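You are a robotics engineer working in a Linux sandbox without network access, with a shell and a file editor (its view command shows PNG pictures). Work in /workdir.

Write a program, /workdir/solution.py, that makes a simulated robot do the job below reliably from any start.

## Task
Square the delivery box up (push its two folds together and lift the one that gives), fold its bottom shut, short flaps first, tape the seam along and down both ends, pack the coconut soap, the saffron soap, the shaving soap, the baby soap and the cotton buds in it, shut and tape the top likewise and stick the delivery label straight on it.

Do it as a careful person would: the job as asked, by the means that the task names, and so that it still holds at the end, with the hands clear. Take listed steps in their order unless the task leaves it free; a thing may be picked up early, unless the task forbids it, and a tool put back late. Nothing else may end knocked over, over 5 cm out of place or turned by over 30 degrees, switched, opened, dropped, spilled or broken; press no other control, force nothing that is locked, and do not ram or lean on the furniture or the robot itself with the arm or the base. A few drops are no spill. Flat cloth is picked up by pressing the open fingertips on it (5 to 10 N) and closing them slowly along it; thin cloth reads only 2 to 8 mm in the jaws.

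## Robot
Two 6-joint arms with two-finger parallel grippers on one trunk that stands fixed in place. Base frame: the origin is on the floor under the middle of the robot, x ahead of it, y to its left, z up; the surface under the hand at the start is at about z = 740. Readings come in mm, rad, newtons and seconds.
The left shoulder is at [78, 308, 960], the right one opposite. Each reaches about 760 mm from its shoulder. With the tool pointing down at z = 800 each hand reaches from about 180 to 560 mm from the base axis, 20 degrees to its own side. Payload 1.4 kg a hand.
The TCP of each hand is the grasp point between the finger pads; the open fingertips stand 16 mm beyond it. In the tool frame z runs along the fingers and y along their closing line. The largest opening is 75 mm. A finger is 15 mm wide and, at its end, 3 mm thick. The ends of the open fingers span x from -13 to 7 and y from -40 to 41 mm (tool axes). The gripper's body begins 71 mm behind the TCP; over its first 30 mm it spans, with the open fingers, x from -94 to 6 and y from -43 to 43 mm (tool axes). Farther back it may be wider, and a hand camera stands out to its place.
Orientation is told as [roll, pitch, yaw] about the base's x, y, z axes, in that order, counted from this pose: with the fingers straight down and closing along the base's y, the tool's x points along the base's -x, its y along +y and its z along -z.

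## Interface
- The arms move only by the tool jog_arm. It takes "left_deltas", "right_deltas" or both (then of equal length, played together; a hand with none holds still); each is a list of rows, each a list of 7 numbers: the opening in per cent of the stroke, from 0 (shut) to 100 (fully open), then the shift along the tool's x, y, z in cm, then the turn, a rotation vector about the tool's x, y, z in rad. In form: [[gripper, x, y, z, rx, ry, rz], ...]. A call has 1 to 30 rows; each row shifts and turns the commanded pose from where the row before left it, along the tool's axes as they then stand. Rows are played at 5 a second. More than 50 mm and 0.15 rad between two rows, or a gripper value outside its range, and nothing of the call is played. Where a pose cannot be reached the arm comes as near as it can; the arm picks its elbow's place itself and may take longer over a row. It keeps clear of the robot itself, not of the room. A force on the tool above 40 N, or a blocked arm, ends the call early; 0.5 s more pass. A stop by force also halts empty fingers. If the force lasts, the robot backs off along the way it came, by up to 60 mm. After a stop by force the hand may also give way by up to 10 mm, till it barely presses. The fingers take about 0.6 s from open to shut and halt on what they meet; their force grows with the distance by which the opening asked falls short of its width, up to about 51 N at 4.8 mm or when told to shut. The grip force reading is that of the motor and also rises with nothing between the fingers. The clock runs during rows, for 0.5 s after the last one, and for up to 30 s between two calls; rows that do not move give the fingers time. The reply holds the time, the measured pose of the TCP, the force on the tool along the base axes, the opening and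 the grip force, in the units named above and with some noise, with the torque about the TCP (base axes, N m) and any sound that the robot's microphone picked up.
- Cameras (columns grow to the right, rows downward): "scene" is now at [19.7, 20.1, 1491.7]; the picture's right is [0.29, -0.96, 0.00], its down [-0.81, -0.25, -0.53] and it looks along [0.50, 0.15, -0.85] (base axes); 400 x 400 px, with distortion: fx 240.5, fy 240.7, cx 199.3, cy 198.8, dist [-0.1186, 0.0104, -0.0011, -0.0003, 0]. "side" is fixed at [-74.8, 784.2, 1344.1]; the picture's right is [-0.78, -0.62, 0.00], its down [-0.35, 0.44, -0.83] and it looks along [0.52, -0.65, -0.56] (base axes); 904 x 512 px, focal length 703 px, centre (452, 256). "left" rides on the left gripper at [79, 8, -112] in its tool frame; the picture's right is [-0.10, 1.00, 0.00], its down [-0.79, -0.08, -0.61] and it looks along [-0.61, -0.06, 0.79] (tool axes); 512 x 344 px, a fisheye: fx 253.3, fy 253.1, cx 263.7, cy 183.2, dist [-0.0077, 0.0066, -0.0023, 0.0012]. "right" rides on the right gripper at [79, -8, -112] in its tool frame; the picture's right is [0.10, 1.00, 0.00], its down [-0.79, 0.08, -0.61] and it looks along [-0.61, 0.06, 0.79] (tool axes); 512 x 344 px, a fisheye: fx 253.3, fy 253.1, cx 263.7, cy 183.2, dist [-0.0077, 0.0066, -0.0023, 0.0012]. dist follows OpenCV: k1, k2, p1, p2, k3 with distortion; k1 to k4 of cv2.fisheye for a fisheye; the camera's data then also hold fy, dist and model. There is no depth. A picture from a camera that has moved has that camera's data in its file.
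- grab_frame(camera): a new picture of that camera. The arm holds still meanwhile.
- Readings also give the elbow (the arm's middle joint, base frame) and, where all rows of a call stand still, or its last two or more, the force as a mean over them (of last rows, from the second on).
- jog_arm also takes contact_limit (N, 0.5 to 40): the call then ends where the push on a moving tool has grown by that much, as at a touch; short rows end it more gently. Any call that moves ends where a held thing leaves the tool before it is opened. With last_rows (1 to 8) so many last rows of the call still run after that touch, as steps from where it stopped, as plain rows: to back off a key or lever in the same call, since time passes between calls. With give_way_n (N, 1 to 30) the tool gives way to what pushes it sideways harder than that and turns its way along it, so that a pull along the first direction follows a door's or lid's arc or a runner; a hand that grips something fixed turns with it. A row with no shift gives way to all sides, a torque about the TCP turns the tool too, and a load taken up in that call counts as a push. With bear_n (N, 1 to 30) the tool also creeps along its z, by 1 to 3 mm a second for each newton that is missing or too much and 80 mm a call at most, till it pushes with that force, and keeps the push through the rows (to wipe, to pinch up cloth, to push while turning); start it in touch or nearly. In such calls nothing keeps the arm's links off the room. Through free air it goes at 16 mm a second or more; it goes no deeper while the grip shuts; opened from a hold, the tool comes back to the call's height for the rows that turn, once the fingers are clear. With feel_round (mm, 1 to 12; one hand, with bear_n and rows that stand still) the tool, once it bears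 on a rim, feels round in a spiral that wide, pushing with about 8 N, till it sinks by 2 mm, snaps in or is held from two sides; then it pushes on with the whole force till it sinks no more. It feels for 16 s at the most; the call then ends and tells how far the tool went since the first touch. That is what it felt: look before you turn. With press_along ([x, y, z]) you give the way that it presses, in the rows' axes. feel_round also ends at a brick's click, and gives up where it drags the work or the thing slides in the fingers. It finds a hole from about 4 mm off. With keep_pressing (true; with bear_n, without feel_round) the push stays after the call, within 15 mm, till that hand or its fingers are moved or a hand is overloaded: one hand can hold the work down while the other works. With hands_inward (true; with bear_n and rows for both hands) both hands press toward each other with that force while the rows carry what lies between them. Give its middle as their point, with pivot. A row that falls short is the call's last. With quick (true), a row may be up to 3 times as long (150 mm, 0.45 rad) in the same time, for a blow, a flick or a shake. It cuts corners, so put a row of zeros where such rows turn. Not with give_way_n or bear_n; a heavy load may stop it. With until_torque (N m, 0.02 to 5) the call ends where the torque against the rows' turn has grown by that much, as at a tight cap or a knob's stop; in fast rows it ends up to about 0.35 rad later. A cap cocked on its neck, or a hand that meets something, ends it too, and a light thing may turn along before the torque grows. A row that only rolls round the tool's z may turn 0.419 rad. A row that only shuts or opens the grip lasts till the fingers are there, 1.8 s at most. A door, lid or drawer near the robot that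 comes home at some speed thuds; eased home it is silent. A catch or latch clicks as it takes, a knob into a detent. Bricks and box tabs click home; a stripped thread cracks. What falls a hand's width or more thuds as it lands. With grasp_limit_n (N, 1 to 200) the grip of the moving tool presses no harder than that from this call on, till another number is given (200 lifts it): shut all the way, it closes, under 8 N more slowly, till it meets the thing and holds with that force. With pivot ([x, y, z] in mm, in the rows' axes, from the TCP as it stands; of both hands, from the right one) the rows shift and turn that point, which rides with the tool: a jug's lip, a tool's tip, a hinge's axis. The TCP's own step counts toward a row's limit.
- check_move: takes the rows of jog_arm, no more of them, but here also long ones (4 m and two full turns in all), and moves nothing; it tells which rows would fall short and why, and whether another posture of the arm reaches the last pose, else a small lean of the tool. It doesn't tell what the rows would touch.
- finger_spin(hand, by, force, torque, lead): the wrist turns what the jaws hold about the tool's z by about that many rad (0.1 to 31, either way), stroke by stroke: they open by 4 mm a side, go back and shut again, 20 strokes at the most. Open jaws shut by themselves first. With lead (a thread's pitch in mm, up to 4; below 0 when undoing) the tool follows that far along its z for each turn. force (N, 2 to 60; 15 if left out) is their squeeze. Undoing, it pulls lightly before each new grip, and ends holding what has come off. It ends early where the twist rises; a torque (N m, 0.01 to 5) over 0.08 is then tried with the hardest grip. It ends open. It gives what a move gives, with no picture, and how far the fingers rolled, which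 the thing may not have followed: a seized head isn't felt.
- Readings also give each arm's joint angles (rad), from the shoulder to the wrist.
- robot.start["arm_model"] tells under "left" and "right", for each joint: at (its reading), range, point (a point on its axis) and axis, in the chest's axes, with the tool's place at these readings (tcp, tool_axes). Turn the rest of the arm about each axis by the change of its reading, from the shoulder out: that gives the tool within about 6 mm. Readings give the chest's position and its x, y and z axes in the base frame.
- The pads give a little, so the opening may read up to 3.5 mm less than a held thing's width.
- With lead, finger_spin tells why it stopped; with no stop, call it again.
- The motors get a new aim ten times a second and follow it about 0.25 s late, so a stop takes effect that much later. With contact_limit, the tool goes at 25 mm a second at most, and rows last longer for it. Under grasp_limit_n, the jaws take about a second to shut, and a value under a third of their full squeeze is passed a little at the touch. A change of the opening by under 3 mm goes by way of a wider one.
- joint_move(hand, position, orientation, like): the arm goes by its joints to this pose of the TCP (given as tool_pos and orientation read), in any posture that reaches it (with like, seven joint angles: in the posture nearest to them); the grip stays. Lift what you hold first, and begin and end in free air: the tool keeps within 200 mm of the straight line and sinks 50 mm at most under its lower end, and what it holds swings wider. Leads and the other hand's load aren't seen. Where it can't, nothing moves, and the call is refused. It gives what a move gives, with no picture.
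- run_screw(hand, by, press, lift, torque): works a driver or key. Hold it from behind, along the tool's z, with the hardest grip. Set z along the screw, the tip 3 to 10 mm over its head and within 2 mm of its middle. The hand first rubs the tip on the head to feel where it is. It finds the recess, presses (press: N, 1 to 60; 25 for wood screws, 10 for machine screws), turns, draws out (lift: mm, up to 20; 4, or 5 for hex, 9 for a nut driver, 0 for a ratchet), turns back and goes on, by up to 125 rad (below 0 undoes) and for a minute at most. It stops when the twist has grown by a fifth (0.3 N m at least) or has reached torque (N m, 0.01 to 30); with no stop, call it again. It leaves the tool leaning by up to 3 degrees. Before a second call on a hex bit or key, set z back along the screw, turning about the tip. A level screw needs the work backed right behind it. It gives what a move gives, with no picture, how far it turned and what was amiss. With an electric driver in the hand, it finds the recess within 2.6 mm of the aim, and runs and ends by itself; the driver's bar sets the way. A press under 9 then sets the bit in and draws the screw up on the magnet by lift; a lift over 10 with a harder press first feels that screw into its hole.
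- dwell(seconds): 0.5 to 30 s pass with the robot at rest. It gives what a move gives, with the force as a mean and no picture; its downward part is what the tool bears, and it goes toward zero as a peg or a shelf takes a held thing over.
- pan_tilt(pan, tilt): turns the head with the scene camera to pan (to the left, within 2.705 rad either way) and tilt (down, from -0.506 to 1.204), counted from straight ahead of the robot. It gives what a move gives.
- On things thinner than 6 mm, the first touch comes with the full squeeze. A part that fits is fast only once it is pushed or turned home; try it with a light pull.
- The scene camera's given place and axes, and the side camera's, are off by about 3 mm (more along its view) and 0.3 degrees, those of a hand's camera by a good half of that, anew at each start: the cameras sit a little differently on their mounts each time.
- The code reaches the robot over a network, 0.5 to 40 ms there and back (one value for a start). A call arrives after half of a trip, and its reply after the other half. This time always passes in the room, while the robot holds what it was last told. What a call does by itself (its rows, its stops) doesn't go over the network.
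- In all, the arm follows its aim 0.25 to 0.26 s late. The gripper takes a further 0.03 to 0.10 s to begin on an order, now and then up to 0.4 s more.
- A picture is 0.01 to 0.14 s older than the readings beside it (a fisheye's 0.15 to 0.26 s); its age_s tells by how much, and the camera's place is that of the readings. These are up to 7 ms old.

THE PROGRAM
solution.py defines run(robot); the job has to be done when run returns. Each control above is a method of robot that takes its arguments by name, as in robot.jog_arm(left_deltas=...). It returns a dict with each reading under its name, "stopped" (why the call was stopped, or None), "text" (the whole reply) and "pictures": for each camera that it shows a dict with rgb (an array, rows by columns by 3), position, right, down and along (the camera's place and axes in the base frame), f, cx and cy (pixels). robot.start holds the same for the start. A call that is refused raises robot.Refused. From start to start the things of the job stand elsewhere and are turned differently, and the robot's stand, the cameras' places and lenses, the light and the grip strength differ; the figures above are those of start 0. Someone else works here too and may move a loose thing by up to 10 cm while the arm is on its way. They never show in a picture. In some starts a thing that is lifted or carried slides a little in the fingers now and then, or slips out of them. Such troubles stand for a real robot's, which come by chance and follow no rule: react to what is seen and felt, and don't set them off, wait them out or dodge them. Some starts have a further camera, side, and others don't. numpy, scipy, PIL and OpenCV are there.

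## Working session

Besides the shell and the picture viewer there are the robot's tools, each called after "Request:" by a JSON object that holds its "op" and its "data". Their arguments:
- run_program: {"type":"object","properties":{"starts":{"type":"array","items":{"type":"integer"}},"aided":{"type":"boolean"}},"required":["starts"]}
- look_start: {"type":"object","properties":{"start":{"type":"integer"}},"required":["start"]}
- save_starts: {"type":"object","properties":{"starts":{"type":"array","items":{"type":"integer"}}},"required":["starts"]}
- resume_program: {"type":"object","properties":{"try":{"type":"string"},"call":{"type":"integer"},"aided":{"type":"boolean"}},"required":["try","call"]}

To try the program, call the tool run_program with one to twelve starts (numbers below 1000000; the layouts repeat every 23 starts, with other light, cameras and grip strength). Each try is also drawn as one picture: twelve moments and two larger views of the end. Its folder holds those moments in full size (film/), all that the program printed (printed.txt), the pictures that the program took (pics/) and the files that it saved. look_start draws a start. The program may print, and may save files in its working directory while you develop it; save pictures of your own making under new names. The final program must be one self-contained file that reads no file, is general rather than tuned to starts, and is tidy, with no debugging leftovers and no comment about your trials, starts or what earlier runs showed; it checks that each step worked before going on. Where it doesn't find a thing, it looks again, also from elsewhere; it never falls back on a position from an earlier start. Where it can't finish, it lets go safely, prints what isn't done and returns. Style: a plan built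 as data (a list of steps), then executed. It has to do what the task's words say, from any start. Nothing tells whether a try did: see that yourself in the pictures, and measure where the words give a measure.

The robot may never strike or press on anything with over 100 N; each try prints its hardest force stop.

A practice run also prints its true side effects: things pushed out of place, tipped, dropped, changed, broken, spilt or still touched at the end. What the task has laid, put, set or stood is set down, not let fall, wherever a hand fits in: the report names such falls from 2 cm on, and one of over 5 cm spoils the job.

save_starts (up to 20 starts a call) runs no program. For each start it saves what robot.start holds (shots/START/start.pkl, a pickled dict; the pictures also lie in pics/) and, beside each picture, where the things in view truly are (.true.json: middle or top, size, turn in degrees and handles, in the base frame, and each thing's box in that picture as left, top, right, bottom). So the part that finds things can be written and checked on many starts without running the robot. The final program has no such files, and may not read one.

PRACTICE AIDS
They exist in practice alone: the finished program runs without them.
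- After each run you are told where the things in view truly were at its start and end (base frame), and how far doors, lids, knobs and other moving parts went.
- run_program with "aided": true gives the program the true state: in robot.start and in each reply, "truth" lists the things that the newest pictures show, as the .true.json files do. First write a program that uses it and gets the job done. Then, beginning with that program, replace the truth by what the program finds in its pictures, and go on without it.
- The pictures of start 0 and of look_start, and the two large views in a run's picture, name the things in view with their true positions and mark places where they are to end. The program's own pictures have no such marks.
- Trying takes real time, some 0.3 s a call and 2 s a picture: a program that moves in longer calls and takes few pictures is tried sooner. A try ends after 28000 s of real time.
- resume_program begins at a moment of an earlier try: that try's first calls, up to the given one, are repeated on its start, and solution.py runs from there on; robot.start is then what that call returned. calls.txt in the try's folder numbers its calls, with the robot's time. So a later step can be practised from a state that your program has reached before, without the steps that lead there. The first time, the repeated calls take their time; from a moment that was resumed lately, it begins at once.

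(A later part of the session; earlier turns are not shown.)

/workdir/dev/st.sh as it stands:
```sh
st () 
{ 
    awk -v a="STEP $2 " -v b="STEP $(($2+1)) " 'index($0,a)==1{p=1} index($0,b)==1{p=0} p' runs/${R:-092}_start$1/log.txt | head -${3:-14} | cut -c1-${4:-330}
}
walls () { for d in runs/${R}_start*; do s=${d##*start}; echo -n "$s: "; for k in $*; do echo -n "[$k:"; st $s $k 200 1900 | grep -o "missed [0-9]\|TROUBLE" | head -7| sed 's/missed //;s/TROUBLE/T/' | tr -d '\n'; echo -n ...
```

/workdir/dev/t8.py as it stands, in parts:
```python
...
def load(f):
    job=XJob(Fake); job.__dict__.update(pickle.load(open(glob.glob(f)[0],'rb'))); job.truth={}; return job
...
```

```bash
cd /workdir; cat src/d_rig.py
```

```text
from c_body import *

# ----------------------------------------------------------------------------------------------
# Moving the soft arms
# ----------------------------------------------------------------------------------------------

TIP = vec(0, 0, 16)
STROKE = 75.0
FULL_GRIP = 200
SOFTNESS = 1 / vec(90, 90, 90, 10, 10, 9)
UNREAD_FLEX = vec(0.11, 0.11, 0.11, 0.035, 0.035, 0.035)
FRICTION = vec(0.6, 0.6, 0.6, 0.06, 0.06, 0.06)
FIRM, GENTLE = vec(7, 7, 7, 2.2, 2.2, 2), vec(2.2, 2.2, 2.2, 0.9, 0.9, 0.7)
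MOST_LAG = vec(122, 0.48)
USUAL_SAG, SAFE_SAG = 41.0, 25.0
TALLEST = 185.0
FIXED = {
    "table": [block(np.eye(4), (0, -1500, 500), (1500, 1500, TABLE))],
    "trunk": [block(np.eye(4), (-75, -440, 790), (173, 440, 868)), block(np.eye(4), (-90, -50, 890), (15, 50, 1560))],
}


class Trouble(Exception):
    """A step did not go as it should."""


class Stopped(Trouble):
    """A move ended early."""


class Aim:
    """Where the tool is truly to be, and the force with which its point `at` is to push there."""

    trim = np.zeros(6)

    def __init__(self, T, push=(0, 0, 0), at=TIP, trim=trim):
        self.pose, self.push, self.at, self.trim = T, np.asarray(push, float), at, trim

    def toward(self, other, s):
        return Aim(blend(self.pose, other.pose, s), self.push + s * (other.push - self.push),
                   other.at if other.push.any() else self.at, self.trim + s * (other.trim - self.trim))


def tip_at(point, R, push=(0, 0, 0)):
    return Aim(pose(point, R) @ pose(-TIP), push)


def droop(posture):
    """How far the hand's own weight bends the wrist beyond what its motors read."""
    pitch = posture[1] + posture[2] + posture[3] - math.pi / 2
    sideways = math.sin(pitch) * math.sin(posture[4])
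    return vec(0, 0, 0, 0.42 * math.tanh(3 * math.cos(pitch)), -0.27 * math.tanh(3 * sideways), 0) * DEG


class Arm:
    """One arm: its errors, its load and what it was last told."""

    def __init__(self, hand, reply):
        self.hand = hand
        self.zeros, self.stand, self.camera_seat = np.zeros(6), np.eye(4), np.eye(4)
        self.weight, self.weight_at, self.carried = 0.0, np.zeros(3), None
        self.read(reply)
        self.command, self.opening, self.aim = self.reading, self.gap, Aim(self.reading)

    def read(self, reply):
        turn = Rotation.from_euler("xyz", reply[self.hand + "_orientation"]).as_matrix()
        self.reading = pose(reply[self.hand + "_tool_pos"], turn @ DOWN)
        self.gap = min(STROKE, max(0.0, reply[self.hand + "_finger_gap"]))
        self.angles = [float(angle) for angle in reply[self.hand + "_joint angles"]]

    def carry(self, weight=0.0, at=(0, 0, 0), balls=None):
        self.weight, self.weight_at, self.carried = weight, vec(*at), balls

    def body(self, postures, gap=None, bare=False):
        balls = hand_balls(max(self.gap, self.opening) if gap is None else gap, None if bare else self.carried)
        centres, radii = arm_balls(self.hand, postures, balls)
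        return apply(self.stand, centres), radii

    def swept(self, poses):
        centres, radii = self.body(np.array([self.posture_for(T)[0] for T in poses]))
        return centres.reshape(-1, 3), np.tile(radii, len(poses))

    def posture_for(self, T):
        posture, margin = inverse(self.hand, inv(self.stand) @ T)
        return posture - droop(posture), margin

    def pose_for(self, posture):
        return self.stand @ forward(self.hand, posture + droop(posture))

    def lag(self):
        return inverse(self.hand, self.command)[0] - inverse(self.hand, self.reading)[0]

    def posture(self):
        return inverse(self.hand, self.reading)[0] + self.zeros - UNREAD_FLEX * self.lag()

    def tool(self):
        return self.pose_for(self.posture())

    def tip(self):
        return apply(self.tool(), TIP)

    def shortfall(self):
        return apply(self.aim.pose, TIP) - self.tip()

    def levers(self, posture, at):
        """Joint torques for each newton along the base axes at a point of the tool."""
        T, points, axes, _ = chain(self.hand, posture)
        return np.cross(axes, apply(T, at) - points) / 1000

    def order(self, aim):
        """The command that brings the tool to the aim."""
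        posture, margin = self.posture_for(aim.pose)
        if margin < -0.03:
            raise Trouble(f"the {self.hand} hand cannot reach {aim.pose[:3, 3].round()}")
        torque = aim.trim.copy()
        if aim.push.any():
            torque += self.levers(posture, aim.at) @ aim.push
        if self.weight:
            torque += self.levers(posture, self.weight_at)[:, 2] * self.weight
        told = posture - self.zeros + SOFTNESS * (1 + UNREAD_FLEX) * torque
        return forward(self.hand, np.clip(told, COMMAND_LOW, COMMAND_HIGH))

    def ease_of_pushing(self, aim):
        """A push is told as a pose beyond the aim, which must not lie too far off, nor in the robot's trunk."""
        told = self.order(aim)
        centres, radii = arm_balls(self.hand, inverse(self.hand, told)[0], hand_balls(STROKE / 2))
        lag = vec(*apart(told, self.order(Aim(aim.pose)))) / (1 + UNREAD_FLEX.mean())
        return min(150 * (1 - (lag / MOST_LAG).max()), (block_distance(FIXED["trunk"], centres) - radii).min())

    def sag(self, T):
        """How far the load alone holds the tool under its command."""
        return apart(self.order(Aim(T)), self.order(Aim(T, -self.weight * Z, self.weight_at)))[0]

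    def torques(self):
        """What the joints bear beyond the load, from how far they give way."""
        return self.lag() / SOFTNESS - self.levers(self.posture(), self.weight_at)[:, 2] * self.weight

    def push(self, at=TIP, along=None):
        """The likeliest force with which the tool pushes, mainly along a direction where one is known."""
        spread = 900 * np.eye(3) if along is None else 900 * np.outer(along, along) + 0.5 * np.eye(3)
        levers = self.levers(self.posture(), at)
        return spread @ levers.T @ np.linalg.solve(levers @ spread @ levers.T + np.diag(FRICTION ** 2), self.torques())

    def trimmed(self, aim, most):
        """The aim, with the torques added that now hold the tool off its course."""
        trim, pressing = self.torques(), aim if aim.push.any() else self.aim
        if pressing.push.any():
            along = unit(pressing.push)
            trim = trim - self.levers(self.posture(), pressing.at) @ along * (self.push(pressing.at, along) @ along)
        return Aim(aim.pose, aim.push, aim.at, trim / max(1, np.abs(trim / most).max()))


COMMAND_LOW = np.maximum(JOINT_LOW + 0.004, vec(-9, -9, 0.3, -9, -9, -9))
COMMAND_HIGH = JOINT_HIGH - 0.004


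class Rig:
    """The robot, with moves that keep clear of the known things."""

    def __init__(self, robot):
        self.robot = robot
        self.arms = {hand: Arm(hand, robot.start) for hand in SIDE}
        self.things = dict(FIXED)
        self.ground, self.most_sag = None, USUAL_SAG
        self.random = np.random.default_rng(0)

    def call(self, control, **arguments):
        reply = getattr(self.robot, control)(**arguments)
        if "t" in reply:
            for arm in self.arms.values():
                arm.read(reply)
        return reply

    def wait(self, seconds):
        self.call("dwell", seconds=seconds)

    def play(self, tracks, **options):
        """Plays, for each hand, a list of (aim, command) pairs, one to a row."""
        count = max(len(track) for track in tracks.values())
        for first in range(0, count, 30):
            rows = {}
            for hand, track in tracks.items():
                arm, rows[hand + "_deltas"] = self.arms[hand], []
                for index in range(first, min(count, first + 30)):
                    arm.aim, command = track[min(index, len(track) - 1)]
                    change, arm.command = inv(arm.command) @ command, command
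                    row = np.r_[100 * arm.opening / STROKE, change[:3, 3] / 10, rotvec(change)]
                    rows[hand + "_deltas"].append(row.tolist())
            reply = self.call("jog_arm", **rows, **options)
            if reply["stopped"] or "out of reach" in reply["text"]:
                for hand in tracks:
                    self._stay(hand)
                raise Stopped(reply["stopped"] or "a hand could not go all the way")

    def _by_joints(self, hand, command):
        arm, turn = self.arms[hand], Rotation.from_matrix(command[:3, :3] @ DOWN).as_euler("xyz")
        self.call("joint_move", hand=hand, position=command[:3, 3].tolist(), orientation=turn.tolist(), like=arm.angles)
        arm.command = command

    def _stay(self, hand):
        """Tells the hand to stay where it is, so that the next rows start from a known pose."""
        arm = self.arms[hand]
        arm.command = arm.reading
        arm.aim = Aim(arm.tool())
        self.most_sag = SAFE_SAG if arm.weight else self.most_sag
        with contextlib.suppress(Trouble, self.robot.Refused):
            self._by_joints(hand, arm.order(arm.aim) if arm.weight else arm.reading)

    def _heave(self, hand, track):
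        """Takes an arm along its track by its joints: a jog would take the sag under its load for a block."""
        arm = self.arms[hand]
        for index, (aim, command) in enumerate(track, 1):
            if index == len(track) or max(vec(*apart(arm.command, command)) / (40, 0.25)) > 1:
                self._by_joints(hand, command)
                arm.aim = aim

    def follow(self, pace=10.0, turn=0.1, **ways):
        """Both hands go straight from aim to aim, in step with each other; the pace (mm a row) may differ by leg."""
        ways = {hand: [a if isinstance(a, Aim) else Aim(a) for a in (way if isinstance(way, list) else [way])]
                for hand, way in ways.items()}
        tracks = {hand: [(self.arms[hand].aim, self.arms[hand].command)] for hand in ways}
        for index, step in enumerate(np.broadcast_to(pace, max(len(way) for way in ways.values()))):
            legs = {hand: (tracks[hand][-1][0], way[min(index, len(way) - 1)]) for hand, way in ways.items()}
            rows = 1.0
            for hand, (start, end) in legs.items():
                far, wide = apart(start.pose, end.pose)
                told_far, told_wide = apart(tracks[hand][-1][1], self.arms[hand].order(end))
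                rows = max(rows, far / step, wide / turn, told_far / max(step, 15), told_wide / 0.12)
            rows = math.ceil(rows - 0.05)
            for row in range(1, rows + 1):
                self._add_row(tracks, {hand: start.toward(end, row / rows) for hand, (start, end) in legs.items()})
        heavy = [hand for hand, track in tracks.items() if self.arms[hand].sag(track[-1][0].pose) > self.most_sag]
        if not heavy or any(track[-1][0].push.any() for track in tracks.values()):
            return self.play({hand: track[1:] for hand, track in tracks.items()})
        for hand, track in tracks.items():
            self._heave(hand, track[1:]) if hand in heavy else self.play({hand: track[1:]})

    def feel(self, step=6.0, most=FIRM, **aims):
        """One short move that makes up for whatever held the hands back before it."""
        aims = {hand: aim if isinstance(aim, Aim) else Aim(aim) for hand, aim in aims.items()}
        self.follow(step, **{hand: self.arms[hand].trimmed(aim, most) for hand, aim in aims.items()})

    def arrive(self, step=8.0, within=1.2, **aims):
        """Goes straight to the aims, and makes up for the joints' friction till the fingertips are there."""
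        before = {hand: self.arms[hand].aim for hand in aims}
        self.follow(step, **aims)
        if any(np.linalg.norm(self.arms[hand].shortfall()) > 25 for hand in aims):
            self.follow(step, **before)
            raise Trouble("something holds a hand back")
        for _ in range(2):
            if any(np.linalg.norm(self.arms[hand].shortfall()) > within for hand in aims):
                self.feel(most=GENTLE, **aims)

    def _add_row(self, tracks, aims):
        orders = {hand: (tracks[hand][-1][1], self.arms[hand].order(aim)) for hand, aim in aims.items()}
        parts = int(max((vec(*apart(*pair)) / (48, 0.145)).max() for pair in orders.values())) + 1
        for hand, (before, after) in orders.items():
            tracks[hand] += [(aims[hand], blend(before, after, (part + 1) / parts)) for part in range(parts)]

    def open_to(self, **gaps):
        """Sets the openings that the fingers take on during the next move."""
        for hand, gap in gaps.items():
            self.arms[hand].opening = gap

    def grip(self, limit=FULL_GRIP, **gaps):
        self.open_to(**gaps)
        self.play({hand: [(self.arms[hand].aim, self.arms[hand].command)] for hand in gaps}, grasp_limit_n=limit)

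    def blocks(self, without=()):
        return [b for name, blocks in self.things.items() if name not in without for b in blocks]

    def clutter(self, points):
        """Distance to the things that are not the job's; till the bench is mapped, they may stand anywhere."""
        return self.ground.clutter(points) if self.ground else points[..., 2] - (TABLE + TALLEST)

    def other(self, hand):
        return self.arms["left" if hand == "right" else "right"]

    def room(self, hand, postures, blocks, beside=None, gap=None, touched=()):
        """Clearance of each ball in each posture; the fingers alone may meet the touched blocks."""
        centres, radii = self.arms[hand].body(postures, gap)
        room = np.minimum(block_distance(blocks, centres), self.clutter(centres))
        links, own = sum(len(balls) for balls in ARM_BALLS.values()), apply(inv(self.arms[hand].stand), centres)
        room[:, :-links] = np.minimum(room[:, :-links], shoulder_distance(hand, own[:, 4 - links], own[:, :-links]))
        if touched:
            rest = slice(2 * len(FINGER_BALLS), None)
            room[:, rest] = np.minimum(room[:, rest], block_distance(touched, centres[:, rest]) + 10)
        if beside is not None:
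            distances = cdist(centres.reshape(-1, 3), beside[0].reshape(-1, 3)) - beside[1]
            room = np.minimum(room, distances.min(1).reshape(room.shape) - 10)
        return room - radii

    def ease(self, hand, poses, blocks, gap=None, beside=None, floor=-np.inf, touched=()):
        """How comfortably the poses are reached: the least of clearance (mm) and joint margin (0.01 rad)."""
        postures, worst = [], np.inf
        for T in poses:
            posture, margin = self.arms[hand].posture_for(T.pose if isinstance(T, Aim) else T)
            postures.append(posture)
            worst = min(worst, 100 * margin, 500 * margin - 4)
            if isinstance(T, Aim) and T.push.any() and margin > 0:
                worst = min(worst, self.arms[hand].ease_of_pushing(T))
            if worst <= floor:
                return worst
        return min(worst, self.room(hand, np.array(postures), blocks, beside, gap, touched).min())

    def route(self, hand, goal, beside, margin=18.0):
        """Postures that lead to the goal clear of everything."""
        arm, blocks = self.arms[hand], self.blocks()
        ends = np.array([arm.posture_for(arm.aim.pose)[0], goal])
        end_room, end_centres = self.room(hand, ends, blocks, beside), arm.body(ends)[0]

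        def free(a, b):
            postures = np.linspace(a, b, int(np.abs((b - a) * JOINT_SWEEP).sum() / 14) + 2)
            for some in (postures[2::5], postures):
                if len(some):
                    gone = np.linalg.norm(arm.body(some)[0][:, None] - end_centres, axis=-1)
                    needed = np.minimum(margin, (end_room - 3 + 0.12 * gone).min(1))
                    if wrist_radius(some).min() < 70 or (self.room(hand, some, blocks, beside) < needed).any():
                        return False
            return True

        path = self._search(*ends, free)
        if path is None:
            raise Trouble(f"no free way for the {hand} arm")
        for _ in range(25 if len(path) > 2 else 0):
            first, last = sorted(self.random.uniform(0, len(path) - 1, 2))
            a, b = (path[int(s)] + s % 1 * (path[int(s) + 1] - path[int(s)]) for s in (first, last))
            if int(first) < int(last) and free(a, b):
                path = path[:int(first) + 1] + [a, b] + path[int(last) + 1:]
        return path

    def _search(self, start, goal, free):
        """Grows a tree of postures from either end till the two join."""
        if free(start, goal):
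            return [start, goal]
        trees = [[[start]], [[goal]]]
        for attempt in range(1500):
            tree, facing = trees[attempt % 2], trees[1 - attempt % 2]
            spread = vec(0.4, 0.5, 0.5, 0.6, 0.5, 0.6) * self.random.uniform(0.2, 1 + attempt / 300)
            target = start + self.random.uniform() * (goal - start) + spread * self.random.normal(size=6)
            target = np.clip(target, COMMAND_LOW + 0.12, COMMAND_HIGH - 0.12)
            branch = min(tree, key=lambda path: np.linalg.norm((path[-1] - target) * JOINT_SWEEP))
            far = np.linalg.norm((branch[-1] - target) * JOINT_SWEEP)
            target = branch[-1] + (target - branch[-1]) * min(1, self.random.uniform(40, 250) / far)
            if free(branch[-1], target):
                tree.append(branch + [target])
                nearest = min(facing, key=lambda path: np.linalg.norm((path[-1] - target) * JOINT_SWEEP))
                if free(target, nearest[-1]):
                    return (tree[-1] + nearest[::-1])[::1 - 2 * (attempt % 2)]
        return None

    def travel(self, step=40.0, **goals):
        """Takes the hands to their goals through free air, both at once where their ways are apart."""
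        standing = {hand: arm.posture() for hand, arm in self.arms.items()}
        paths = {}
        for hand, goal in goals.items():
            arm, other = self.arms[hand], self.other(hand)
            posture, margin = arm.posture_for(goal.pose if isinstance(goal, Aim) else goal)
            if margin < -0.03:
                raise Trouble(f"the {hand} hand cannot reach its goal")
            paths[hand] = self._paced(arm, self.route(hand, posture, other.body(standing[other.hand])), step)
            standing[hand] = posture
        groups = [[hand] for hand in paths]
        if len(paths) == 2:
            rows = np.arange(max(len(path) for path in paths.values()))
            (a, ra), (b, rb) = (self.arms[h].body(p[np.minimum(rows, len(p) - 1)]) for h, p in paths.items())
            if min((cdist(p, q) - ra[:, None] - rb).min() for p, q in zip(a, b)) > 50:
                groups = [list(paths)]
        for group in groups:
            self.follow(48, 0.145, **{hand: [self.arms[hand].pose_for(q) for q in paths[hand]] for hand in group})

    @staticmethod
    def _paced(arm, path, step):
        """One posture for each row along the path, with a gentle start and end."""
        fine = np.vstack([np.linspace(a, b, 12, endpoint=False) for a, b in zip(path, path[1:])] + [path[-1]])
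        poses = [arm.pose_for(q) for q in fine]
        costs = [max(vec(*apart(a, b)) / (step, 0.12 * step / 40)) for a, b in zip(poses, poses[1:])]
        costs = np.r_[0, np.cumsum(np.maximum(costs, np.abs(np.diff(fine, axis=0)).max(1) / 0.2))]
        speeds = np.r_[0.5, np.ones(math.ceil(max(0, costs[-1] - 1.4))), 0.6, 0.3]
        marks = np.cumsum(speeds) / speeds.sum() * costs[-1]
        return np.column_stack([np.interp(marks, costs, joint) for joint in fine.T])


JOINT_SWEEP = vec(450, 450, 400, 250, 180, 100)


def best_choice(score, low, high, seeds=(), tries=400, enough=np.inf):
    """The values between low and high that score best: a random search that narrows round the leaders."""
    random, low, high = np.random.default_rng(0), vec(*low), vec(*high)
    leaders = []
    for attempt in range(tries):
        if attempt < len(seeds):
            values = np.clip(seeds[attempt], low, high)
        elif attempt < tries // 4:
            values = random.uniform(low, high)
        else:
            left = 1 - attempt / tries
            parent = leaders[int(random.uniform() * left * len(leaders))][1]
            spread = (high - low) * (0.03 + 0.25 * left) * random.uniform(0.2, 1)
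            values = np.clip(parent + spread * random.normal(size=len(low)) * (random.uniform(size=len(low)) < 0.6), low, high)
        floor = leaders[-1][0] if len(leaders) == 8 else -np.inf
        leaders = sorted(leaders + [(score(values, floor), values)], key=lambda leader: -leader[0])[:8]
        if leaders[0][0] >= enough:
            break
    return leaders[0]
```

```bash
cd /workdir; . dev/st.sh; R=107; st 30 10 14 400; st 42 10 14 400
```

```text
STEP 10 call 359 t 648: tape the bottom seam down its near end 
   363 box 0.84 [0 0 0 90] | err [2 1 1] f=90 r=90 b=90 l=90 c=89 
   363 hold gun 0.51 [-0.11 -0.10 -0.09] [0.09 -0.03 0.05] [-0.29 0.30 -1.0] 
   363 helper 35 [34 4.8 -28] | S | missed 1 
   381 box 0.90 [-5 -5 0 90] | err [-2 0 1] f=90 r=90 b=90 l=90 c=89 
   381 hold gun 0.52 [-0.52 0.01 -0.75] [0.20 -0.22 0.65] [-0.20 -0.15 -0.43] 
   381 helper 33 [34 4.8 -28] | S | missed 1 
   398 box 0.86 [-3 -3 0 90] | err [3 -2 1] f=90 r=90 b=90 l=90 c=89 
   398 hold gun 0.78 [0.18 -0.22 0.30] [-0.03 0.21 0.08] [-0.25 -0.12 -0.50] 
   398 helper 33 [34 4.8 -28] | S | missed 1 
   cpu 13 
STEP 10 call 392 t 732: tape the bottom seam down its near end 
   396 box 0.88 [0 0 0 89] | err [-1 0 1] f=90 r=90 b=90 l=90 c=89 
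   396 hold gun 0.74 [0.07 -0.08 -0.09] [0.02 -0.03 0.02] [0.15 1.2 0.56] 
   396 helper 35 [34 4.8 -28] | S | S | missed 1 
   413 box 0.89 [-3 1 0 89] | err [-1 1 1] f=90 r=90 b=90 l=90 c=89 
   413 hold gun 0.49 [0.19 0.21 -0.22] [0.01 -0.13 0.61] [0.28 0.12 0.46] 
   413 helper 33 [34 4.8 -28] | S | missed 1 
   429 box 0.88 [-2 1 0 89] | err [0 1 1] f=90 r=90 b=90 l=90 c=89 
   429 hold gun 0.55 [-0.16 0.22 0.13] [0.34 -0.47 -0.24] [0.91 0.03 0.54] 
   429 helper 34 [34 4.8 -28] | rS | missed 2 
   cpu 12 
```

```bash
cd /workdir; grep -H "^STEP 10 " runs/107_start*/log.txt | cut -c1-70; . dev/st.sh; R=107; st 43 10 12 300; python3 - <<'E'
import json,glob
f=sorted(glob.glob('shots/*/pics/*scene*.true.json'))[0]
d=json.load(open(f))
d=d if isinstance(d,list) else d.get('things',d)
for t in d:
    if 'gun' in t['name']: print(t)
E
R=092; for s in 16 13 5 2 3 4 7 10 9 18; do echo -n "$s: "; st $s 10 12 300 | grep -o "helper.*" | tr '\n' ' '; st $s 24 12 300 | grep -o "helper.*" | tr '\n' ' '; echo; done | cut -c1-260
```

```text
runs/107_start30/log.txt:STEP 10 call 359 t 648: tape the bottom seam 
runs/107_start34/log.txt:STEP 10 call 437 t 727: tape the bottom seam 
runs/107_start37/log.txt:STEP 10 call 364 t 653: tape the bottom seam 
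runs/107_start38/log.txt:STEP 10 call 428 t 774: tape the bottom seam 
runs/107_start40/log.txt:STEP 10 call 390 t 693: tape the bottom seam 
runs/107_start41/log.txt:STEP 10 call 363 t 653: tape the bottom seam 
runs/107_start42/log.txt:STEP 10 call 392 t 732: tape the bottom seam 
runs/107_start43/log.txt:STEP 10 call 321 t 582: tape the bottom seam 
STEP 10 call 321 t 582: tape the bottom seam down its near end 
   325 box 0.80 [0 0 0 89] | err [2 1 1] f=90 b=90 l=90 c=89 
   325 hold gun 0.73 [0.03 0.12 -0.23] [-0.56 0.04 0.22] [0.57 0.40 0.63] 
   325 helper 27 [34 4.8 -28] 
  ! 329 jog_arm ['the left forearm leant on something, up to 8 N'] 
  ! 332 joint_move ['the left forearm leant on something, up to 7 N'] 
  ! 343 jog_arm ['the left forearm leant on something, up to 5 N'] | S | missed 2 
   352 box 0.79 [-3 3 -2 89] | err [2 1 1] f=90 r=90 b=90 l=90 c=89 
   352 hold gun 0.72 [0.14 0.23 -0.31] [0.26 -3.2 -0.16] [0.43 0.03 0.33] 
   352 helper 29 [34 4.8 -28] | S | missed 2 
   376 box 0.75 [-2 -1 0 89] | err [2 1 1] f=90 r=90 b=90 l=90 c=89 
   376 hold gun 0.74 [-0.52 0.15 0.01] [0.36 -0.33 -0.18] [0.36 -0.08 0.24] 
16: helper 31 [43 43 -30] | wall 3  helper 33 [43 43 -30] | wall 3  
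13: helper 34 [43 43 -30] | wall 3  helper 29 [33 37 2.6] | wall 3  
5: helper 35 [15 43 25] | wall 3  helper 35 [15 43 25] | wall 3  
2: helper 29 [15 43 25] | wall 1 | wall 3  helper 26 [15 43 25] | wall 2 | wall 2 | wall 3  
3: helper 38 [33 37 2.6] | wall 3  helper 33 [15 43 25] | wall 3  
4: helper 35 [15 43 25] | wall 3  helper 35 [15 43 25] | wall 0 | wall 0 | wall 3  
7: helper 34 [33 37 2.6] | wall 3  helper 26 [34 7.5 -28] | wall 1  helper 8.6 [18 55 -30]  
10: helper 38 [33 37 2.6] | wall 3  helper 10 [15 55 -29] | wall 1  helper 10 [15 55 -30] | wall 1  
9: helper 11 [16 55 -30]  helper 10 [15 55 -30]  
18: helper 8.6 [15 55 -30] | wall 0 | wall 0 | wall 0  
```

```bash
cd /workdir; cat src/g_job.py
```

```text
from f_things import *

# ----------------------------------------------------------------------------------------------
# Keeping track of the scene
# ----------------------------------------------------------------------------------------------

PARKED = {hand: pose((230, 520 * s, 1030), aimed(0.9 * s, 0.5)) for hand, s in SIDE.items()}
HEAD_TURNS = ((0.25, 1.05), (0.0, 0.95), (0.55, 0.95), (-0.35, 0.95))
CORNERS = np.array([(a, b, c) for a in (-1, 1) for b in (-1, 1) for c in (-1, 1)], float)
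SURE = 0.55


def corners(blocks):
    return np.vstack([apply(T, CORNERS * half) for T, half in blocks])


class Box:
    """The delivery box: its middle's pose, the angle in its folds, and how far each flap is folded."""

    def __init__(self, T, corner, flaps=None):
        self.corner, self.flaps = corner, flaps or dict.fromkeys(FLAPS, 0.0)
        self.parts = carton(T, corner, self.flaps)
        lift = Z * (TABLE - corners(self.parts.values())[:, 2].min())
        self.pose = shifted(T, lift)
        self.parts = {name: (shifted(middle, lift), half) for name, (middle, half) in self.parts.items()}
        self.blocks = list(self.parts.values())
        self.upper_end = round(T[2, 2])

    def changed(self, motion=HERE, corner=None, flaps=()):
        return Box(motion @ self.pose, self.corner if corner is None else corner, {**self.flaps, **dict(flaps)})

    def frame(self, toward=0.0):
        """A level frame at the middle, its x along the seam (of a lying box, along its axis) and near that heading."""
        yaw = heading(self.pose[:3, 0 if self.upper_end else 2])
        return pose(self.pose[:3, 3], rot(Z, toward + wrap(yaw - toward, math.pi)))

    def flap_at(self, hinge):
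        frames = wall_frames(self.corner)
        return max(WALLS, key=lambda wall: (self.pose @ frames[wall])[:3, 1] @ hinge[:3, 0]), self.upper_end


def viewpoint(hand, target, azimuth, elevation, distance, roll):
    """The tool pose whose camera shows the target above the fingers."""
    away = level(azimuth * DEG) * math.cos(elevation * DEG) + Z * math.sin(elevation * DEG)
    camera = pose(target + away * distance, tool_axes(-away, -Z) @ rot(Z, roll * DEG) @ rot(X, -16 * DEG))
    return camera @ inv(CAMERA_MOUNT[hand])


class Job(Rig):
    """The robot with what it knows of the scene."""

    def __init__(self, robot):
        super().__init__(robot)
        self.kinds, self.places, self.bench_colours = dict(KINDS), {}, {}
        self.box = None
        self.stations, self.packed, self.held = {}, {}, {}
        self.spare_map = self.gun_home = None
        self.gun_used, self.steepest_lean = False, 26
        self.heard, self.failures = "", 0

    def call(self, control, **arguments):
        reply = super().call(control, **arguments)
        for line in reply["text"].splitlines():
            if line.startswith("heard"):
                self.heard += line
        return reply

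    def rips(self):
        """The most rips of the tape that have been heard without its snapping."""
        return max(run.count("rip") for run in self.heard.split("snap"))

    def spare(self, points):
        """How far the points lie outside the part of the bench that the work needs."""
        return on_floor(self.spare_map, points)

    def above(self, hand, T, distance, way=None):
        """A pose so far back along the fingers, or the given way, or as near to that as the arm reaches."""
        way = -T[:3, 2] if way is None else way
        inward = unit((arm_base(hand) - T[:3, 3]) * (1, 1, 0))
        poses = [shifted(T, distance * (way + pull * inward)) for pull in (0, 0.15, -0.15, 0.3, -0.3, 0.5)]
        return max(poses, key=lambda T: min(0.04, self.arms[hand].posture_for(T)[1]))

    def eased(self, hand, T):
        """The pose, with the fingers swung away from the shoulder as far as the wrist needs it."""
        across = unit(np.cross(T[:3, 3] - arm_base(hand), Z))
        poses = [turn_about(T[:3, 3], across, swing * DEG) @ T for swing in range(0, 31, 3)]
        return max(poses, key=lambda T: min(0.1, self.arms[hand].posture_for(T)[1]))

    def look(self, *cameras):
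        if set(cameras) & set(SIDE):
            self.wait(0.8)
        views = []
        for camera in cameras:
            picture = self.call("grab_frame", camera=camera)["pictures"][camera]
            views.append(Sight(picture, self, camera, self.bench_colours.get(camera)))
            self.bench_colours.setdefault(camera, views[-1].bench)
        return views

    def put(self, name, T):
        self.places[name], self.things[name] = T, placed(T, self.kinds[name].solid)

    def put_box(self, box):
        self.box, self.things["box"] = box, box.blocks
        for name, T in self.packed.items():
            self.things[name] = placed(box.pose @ T, self.kinds[name].solid)

    def beside(self, hand):
        other = self.other(hand)
        return other.body(other.posture())

    def make_way(self, hand, poses):
        """Parks the other arm if it stands near where the hand is going."""
        (centres, radii), (others, sizes) = self.arms[hand].swept(poses), self.beside(hand)
        if (cdist(centres, others[0]) - radii[:, None] - sizes).min() < 40:
            self.travel(**{self.other(hand).hand: PARKED[self.other(hand).hand]})

    def view_of(self, hand, target, azimuths, elevations, distances, clear_of=()):
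        """A comfortable pose for viewing the target, out of the way of the other hand's present and given poses."""
        blocks, beside = self.blocks(), self.other(hand).swept([self.other(hand).tool(), *clear_of])

        def score(values, floor):
            T = viewpoint(hand, target, *values)
            return min(30, self.ease(hand, [T], blocks, STROKE, beside, floor)) - abs(values[3]) / 30

        low, high = np.transpose([azimuths, elevations, distances, (-110, 110)])
        ease, values = best_choice(score, low, high, [(low + high) / 2], tries=250, enough=28)
        if ease < 5:
            raise Trouble(f"the {hand} camera has no place to look from")
        return viewpoint(hand, target, *values)

    def stand_back(self, *hands, clear_of=()):
        """Draws the hands back to either side of the box, their cameras toward it."""
        target = self.box.pose[:3, 3] + Z * 10
        self.travel(**{hand: self.view_of(hand, target, sorted(SIDE[hand] * vec(65, 135)), (32, 56), (370, 450), clear_of)
                       for hand in hands})

    def watch_box(self):
        self.stand_back(*SIDE)
        return self.look("scene", *SIDE)

    def see_box(self, views=None, loose=(), rigid=False):
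        """Brings the box's pose, its corner and the loose flaps up to date; returns how far it was off."""
        views, box, screens = views or self.watch_box(), self.box, self.blocks(["box"])

        def shaped(values):
            motion = pose((*values[:2], 0)) @ turn_about(box.pose[:3, 3], Z, values[2])
            return box.changed(motion, max(FLAT, values[3]), zip(loose, values[4:]))

        def shape(values):
            return shaped(values).blocks

        def fitted(values):
            values, share = settle(views, shape, values, spread, "card", screens, (9, 5, 3, 2))
            for index, flap in [*enumerate(loose, 4)] * 2:
                others = [part for name, part in shaped(values).parts.items() if name != flap]
                trials = [np.r_[values[:index], fold * DEG, values[index + 1:]] for fold in range(-9, 90, 3)]
                values = max(trials, key=lambda trial: rim_share(views, shaped(trial).parts[flap], others)
                             - 0.12 * math.tanh(3 * abs(trial[index] - expected[index])))
            if loose:
                values, share = settle(views, shape, values, spread, "card", screens, (5, 2))
            return (share + contrast(views, shape(values), "card", screens)[0]) / 2, values

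        expected = np.r_[0, 0, 0, box.corner, [box.flaps[flap] for flap in loose]]
        spread = np.r_[15, 15, 0.2, 1e-4 if rigid else 0.2, np.full(len(loose), 0.01)]
        score, values = fitted(expected)
        for within, yaws, skews in ((36, 12, 12), (132, 48, 36)):
            if score < 0.7:
                seeds = [np.r_[0, 0, yaw * DEG, box.corner + skew * DEG, expected[4:]] for yaw in range(-yaws, yaws + 1, 12)
                         for skew in ([0] if rigid else range(-skews, 13, 12))]
                found = fitted(search(views, shape, seeds, "card", screens, within, 12)[1])
                score, values = max((score, values), found, key=merit)
        self.note("box", score, values)
        if score < SURE:
            raise Trouble("the box does not look as it should")
        self.put_box(shaped(values))
        return np.linalg.norm(values[:3] * (1, 1, 100))

    def note(self, *words):
        pass

    def free_bench(self, name):
        """Where on the bench a thing may be: beside the other known things, and not far from the box."""
        others = self.blocks([name, "table"])
        return ((self.ground.inside(FLOOR) > 0) & (block_distance(others, FLOOR + 25 * Z) > 0)
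                & (np.abs(FLOOR[..., 1] - self.box.pose[1, 3]) < 560))

    def locate(self, name, views, kinds=None):
        """Finds a thing in the views; where they leave doubt, looks again from elsewhere."""
        screens, where = self.blocks([name]), self.free_bench(name)
        middle = self.box.pose[:3, 3] * (1, 1, 0) + Z * (TABLE + 25)
        spots = [middle + (x, y, 0) for y in (250, -230, 0) for x in (120, -80)]
        for attempt in range(2 * len(spots) + 1):
            results = [(*kind.find(views, screens, where), kind) for kind in kinds or [self.kinds[name]]]
            T, score, kind = max(results, key=lambda result: result[1] + 0.06 * (result is results[0]))
            self.note(name, score, T)
            if score > SURE + 0.05 and len(nearest_views(views, apply(T, kind.patch), screens)) > 1:
                self.kinds[name] = kind
                return self.put(name, T)
            target = apply(T, kind.patch) if attempt % 2 == 0 and score > 0.3 else spots[attempt // 2 % len(spots)]
            hand = "left" if target[1] > 0 else "right"
            bearing = heading(arm_base(hand) - target) / DEG
            try:
                self.travel(**{hand: self.view_of(hand, target, (bearing - 100, bearing + 100), (50, 88), (260, 400))})
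                views = views + self.look(hand)
            except Trouble:
                continue
        raise Trouble(f"the {name} is nowhere to be seen")


def varied_views(job, hand, target, count):
    """Poses that show the target, as unlike in posture as can be."""
    arm, blocks, beside, pool = job.arms[hand], job.blocks(), job.beside(hand), []
    for _ in range(8000):
        T = viewpoint(hand, target, *job.random.uniform((0, 40, 290, -180), (360, 88, 420, 180)))
        if len(pool) < 25 * count and job.ease(hand, [T], blocks, STROKE, beside, 15) > 15 and T[2, 3] > TABLE + 130:
            pool.append(arm.posture_for(T)[0])
    if len(pool) < count:
        raise Trouble(f"the {hand} camera has no place to look from")
    pool = np.array(pool)
    chosen = [pool[np.abs(pool - pool.mean(0)).sum(1).argmin()]]
    while len(chosen) < count:
        chosen.append(pool[cdist(pool, chosen).min(1).argmax()])
    return [arm.pose_for(posture) for posture in sorted(chosen, key=lambda posture: posture[5])]


def find_flat_box(job):
    for pan, tilt in HEAD_TURNS:
        job.call("pan_tilt", pan=pan, tilt=tilt)
        views = job.look("scene")
        T, score = KINDS["box"].find(views, count=3)
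        if score > SURE:
            job.put_box(Box(T @ LYING, FLAT))
            return views
    raise Trouble("the flat box is nowhere to be seen")


def map_bench(job, views):
    job.ground = Ground(views)
    job.things["room"] = job.ground.beyond
    if "board" not in job.things:
        T, score = KINDS["board"].find(views[:1], job.box.blocks, job.free_bench("board"), 2)
        if score > SURE:
            job.put("board", T)
    known = job.blocks(["table", "trunk", "room"])
    job.ground.map_clutter(views, known)
    job.ground.map_litter(views, known)


def survey(job):
    """Finds the box, learns each arm's errors from views of it, and finds the other things."""
    job.travel(**PARKED)
    views = find_flat_box(job)
    map_bench(job, views)
    for hand, arm in job.arms.items():
        own = []
        for T in varied_views(job, hand, job.box.pose[:3, 3], 8):
            job.travel(**{hand: T})
            own += job.look(hand)
        job.travel(**{hand: PARKED[hand]})
        if job.see_box(job.look("scene"), rigid=True) > 4:
            raise Trouble("the box moved while it was looked at")
        share = calibrate(arm, own, job.box.blocks)
        arm.aim = Aim(arm.tool())
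        job.note(hand, share, arm.zeros / DEG)
        if share < SURE:
            raise Trouble(f"the {hand} camera's views do not agree")
        views += own
    map_bench(job, views)
    for spot in ((-90, 310, 0), (130, 290, 0)):
        job.travel(left=job.view_of("left", job.box.pose[:3, 3] + spot, (90, 270), (62, 88), (270, 360)))
        views += job.look("left")
    job.travel(left=PARKED["left"])
    map_bench(job, views)
    for name in ("feeder", "gun", *GOODS):
        job.locate(name, views)
    job.gun_home = job.places["gun"]
    map_bench(job, views)
```

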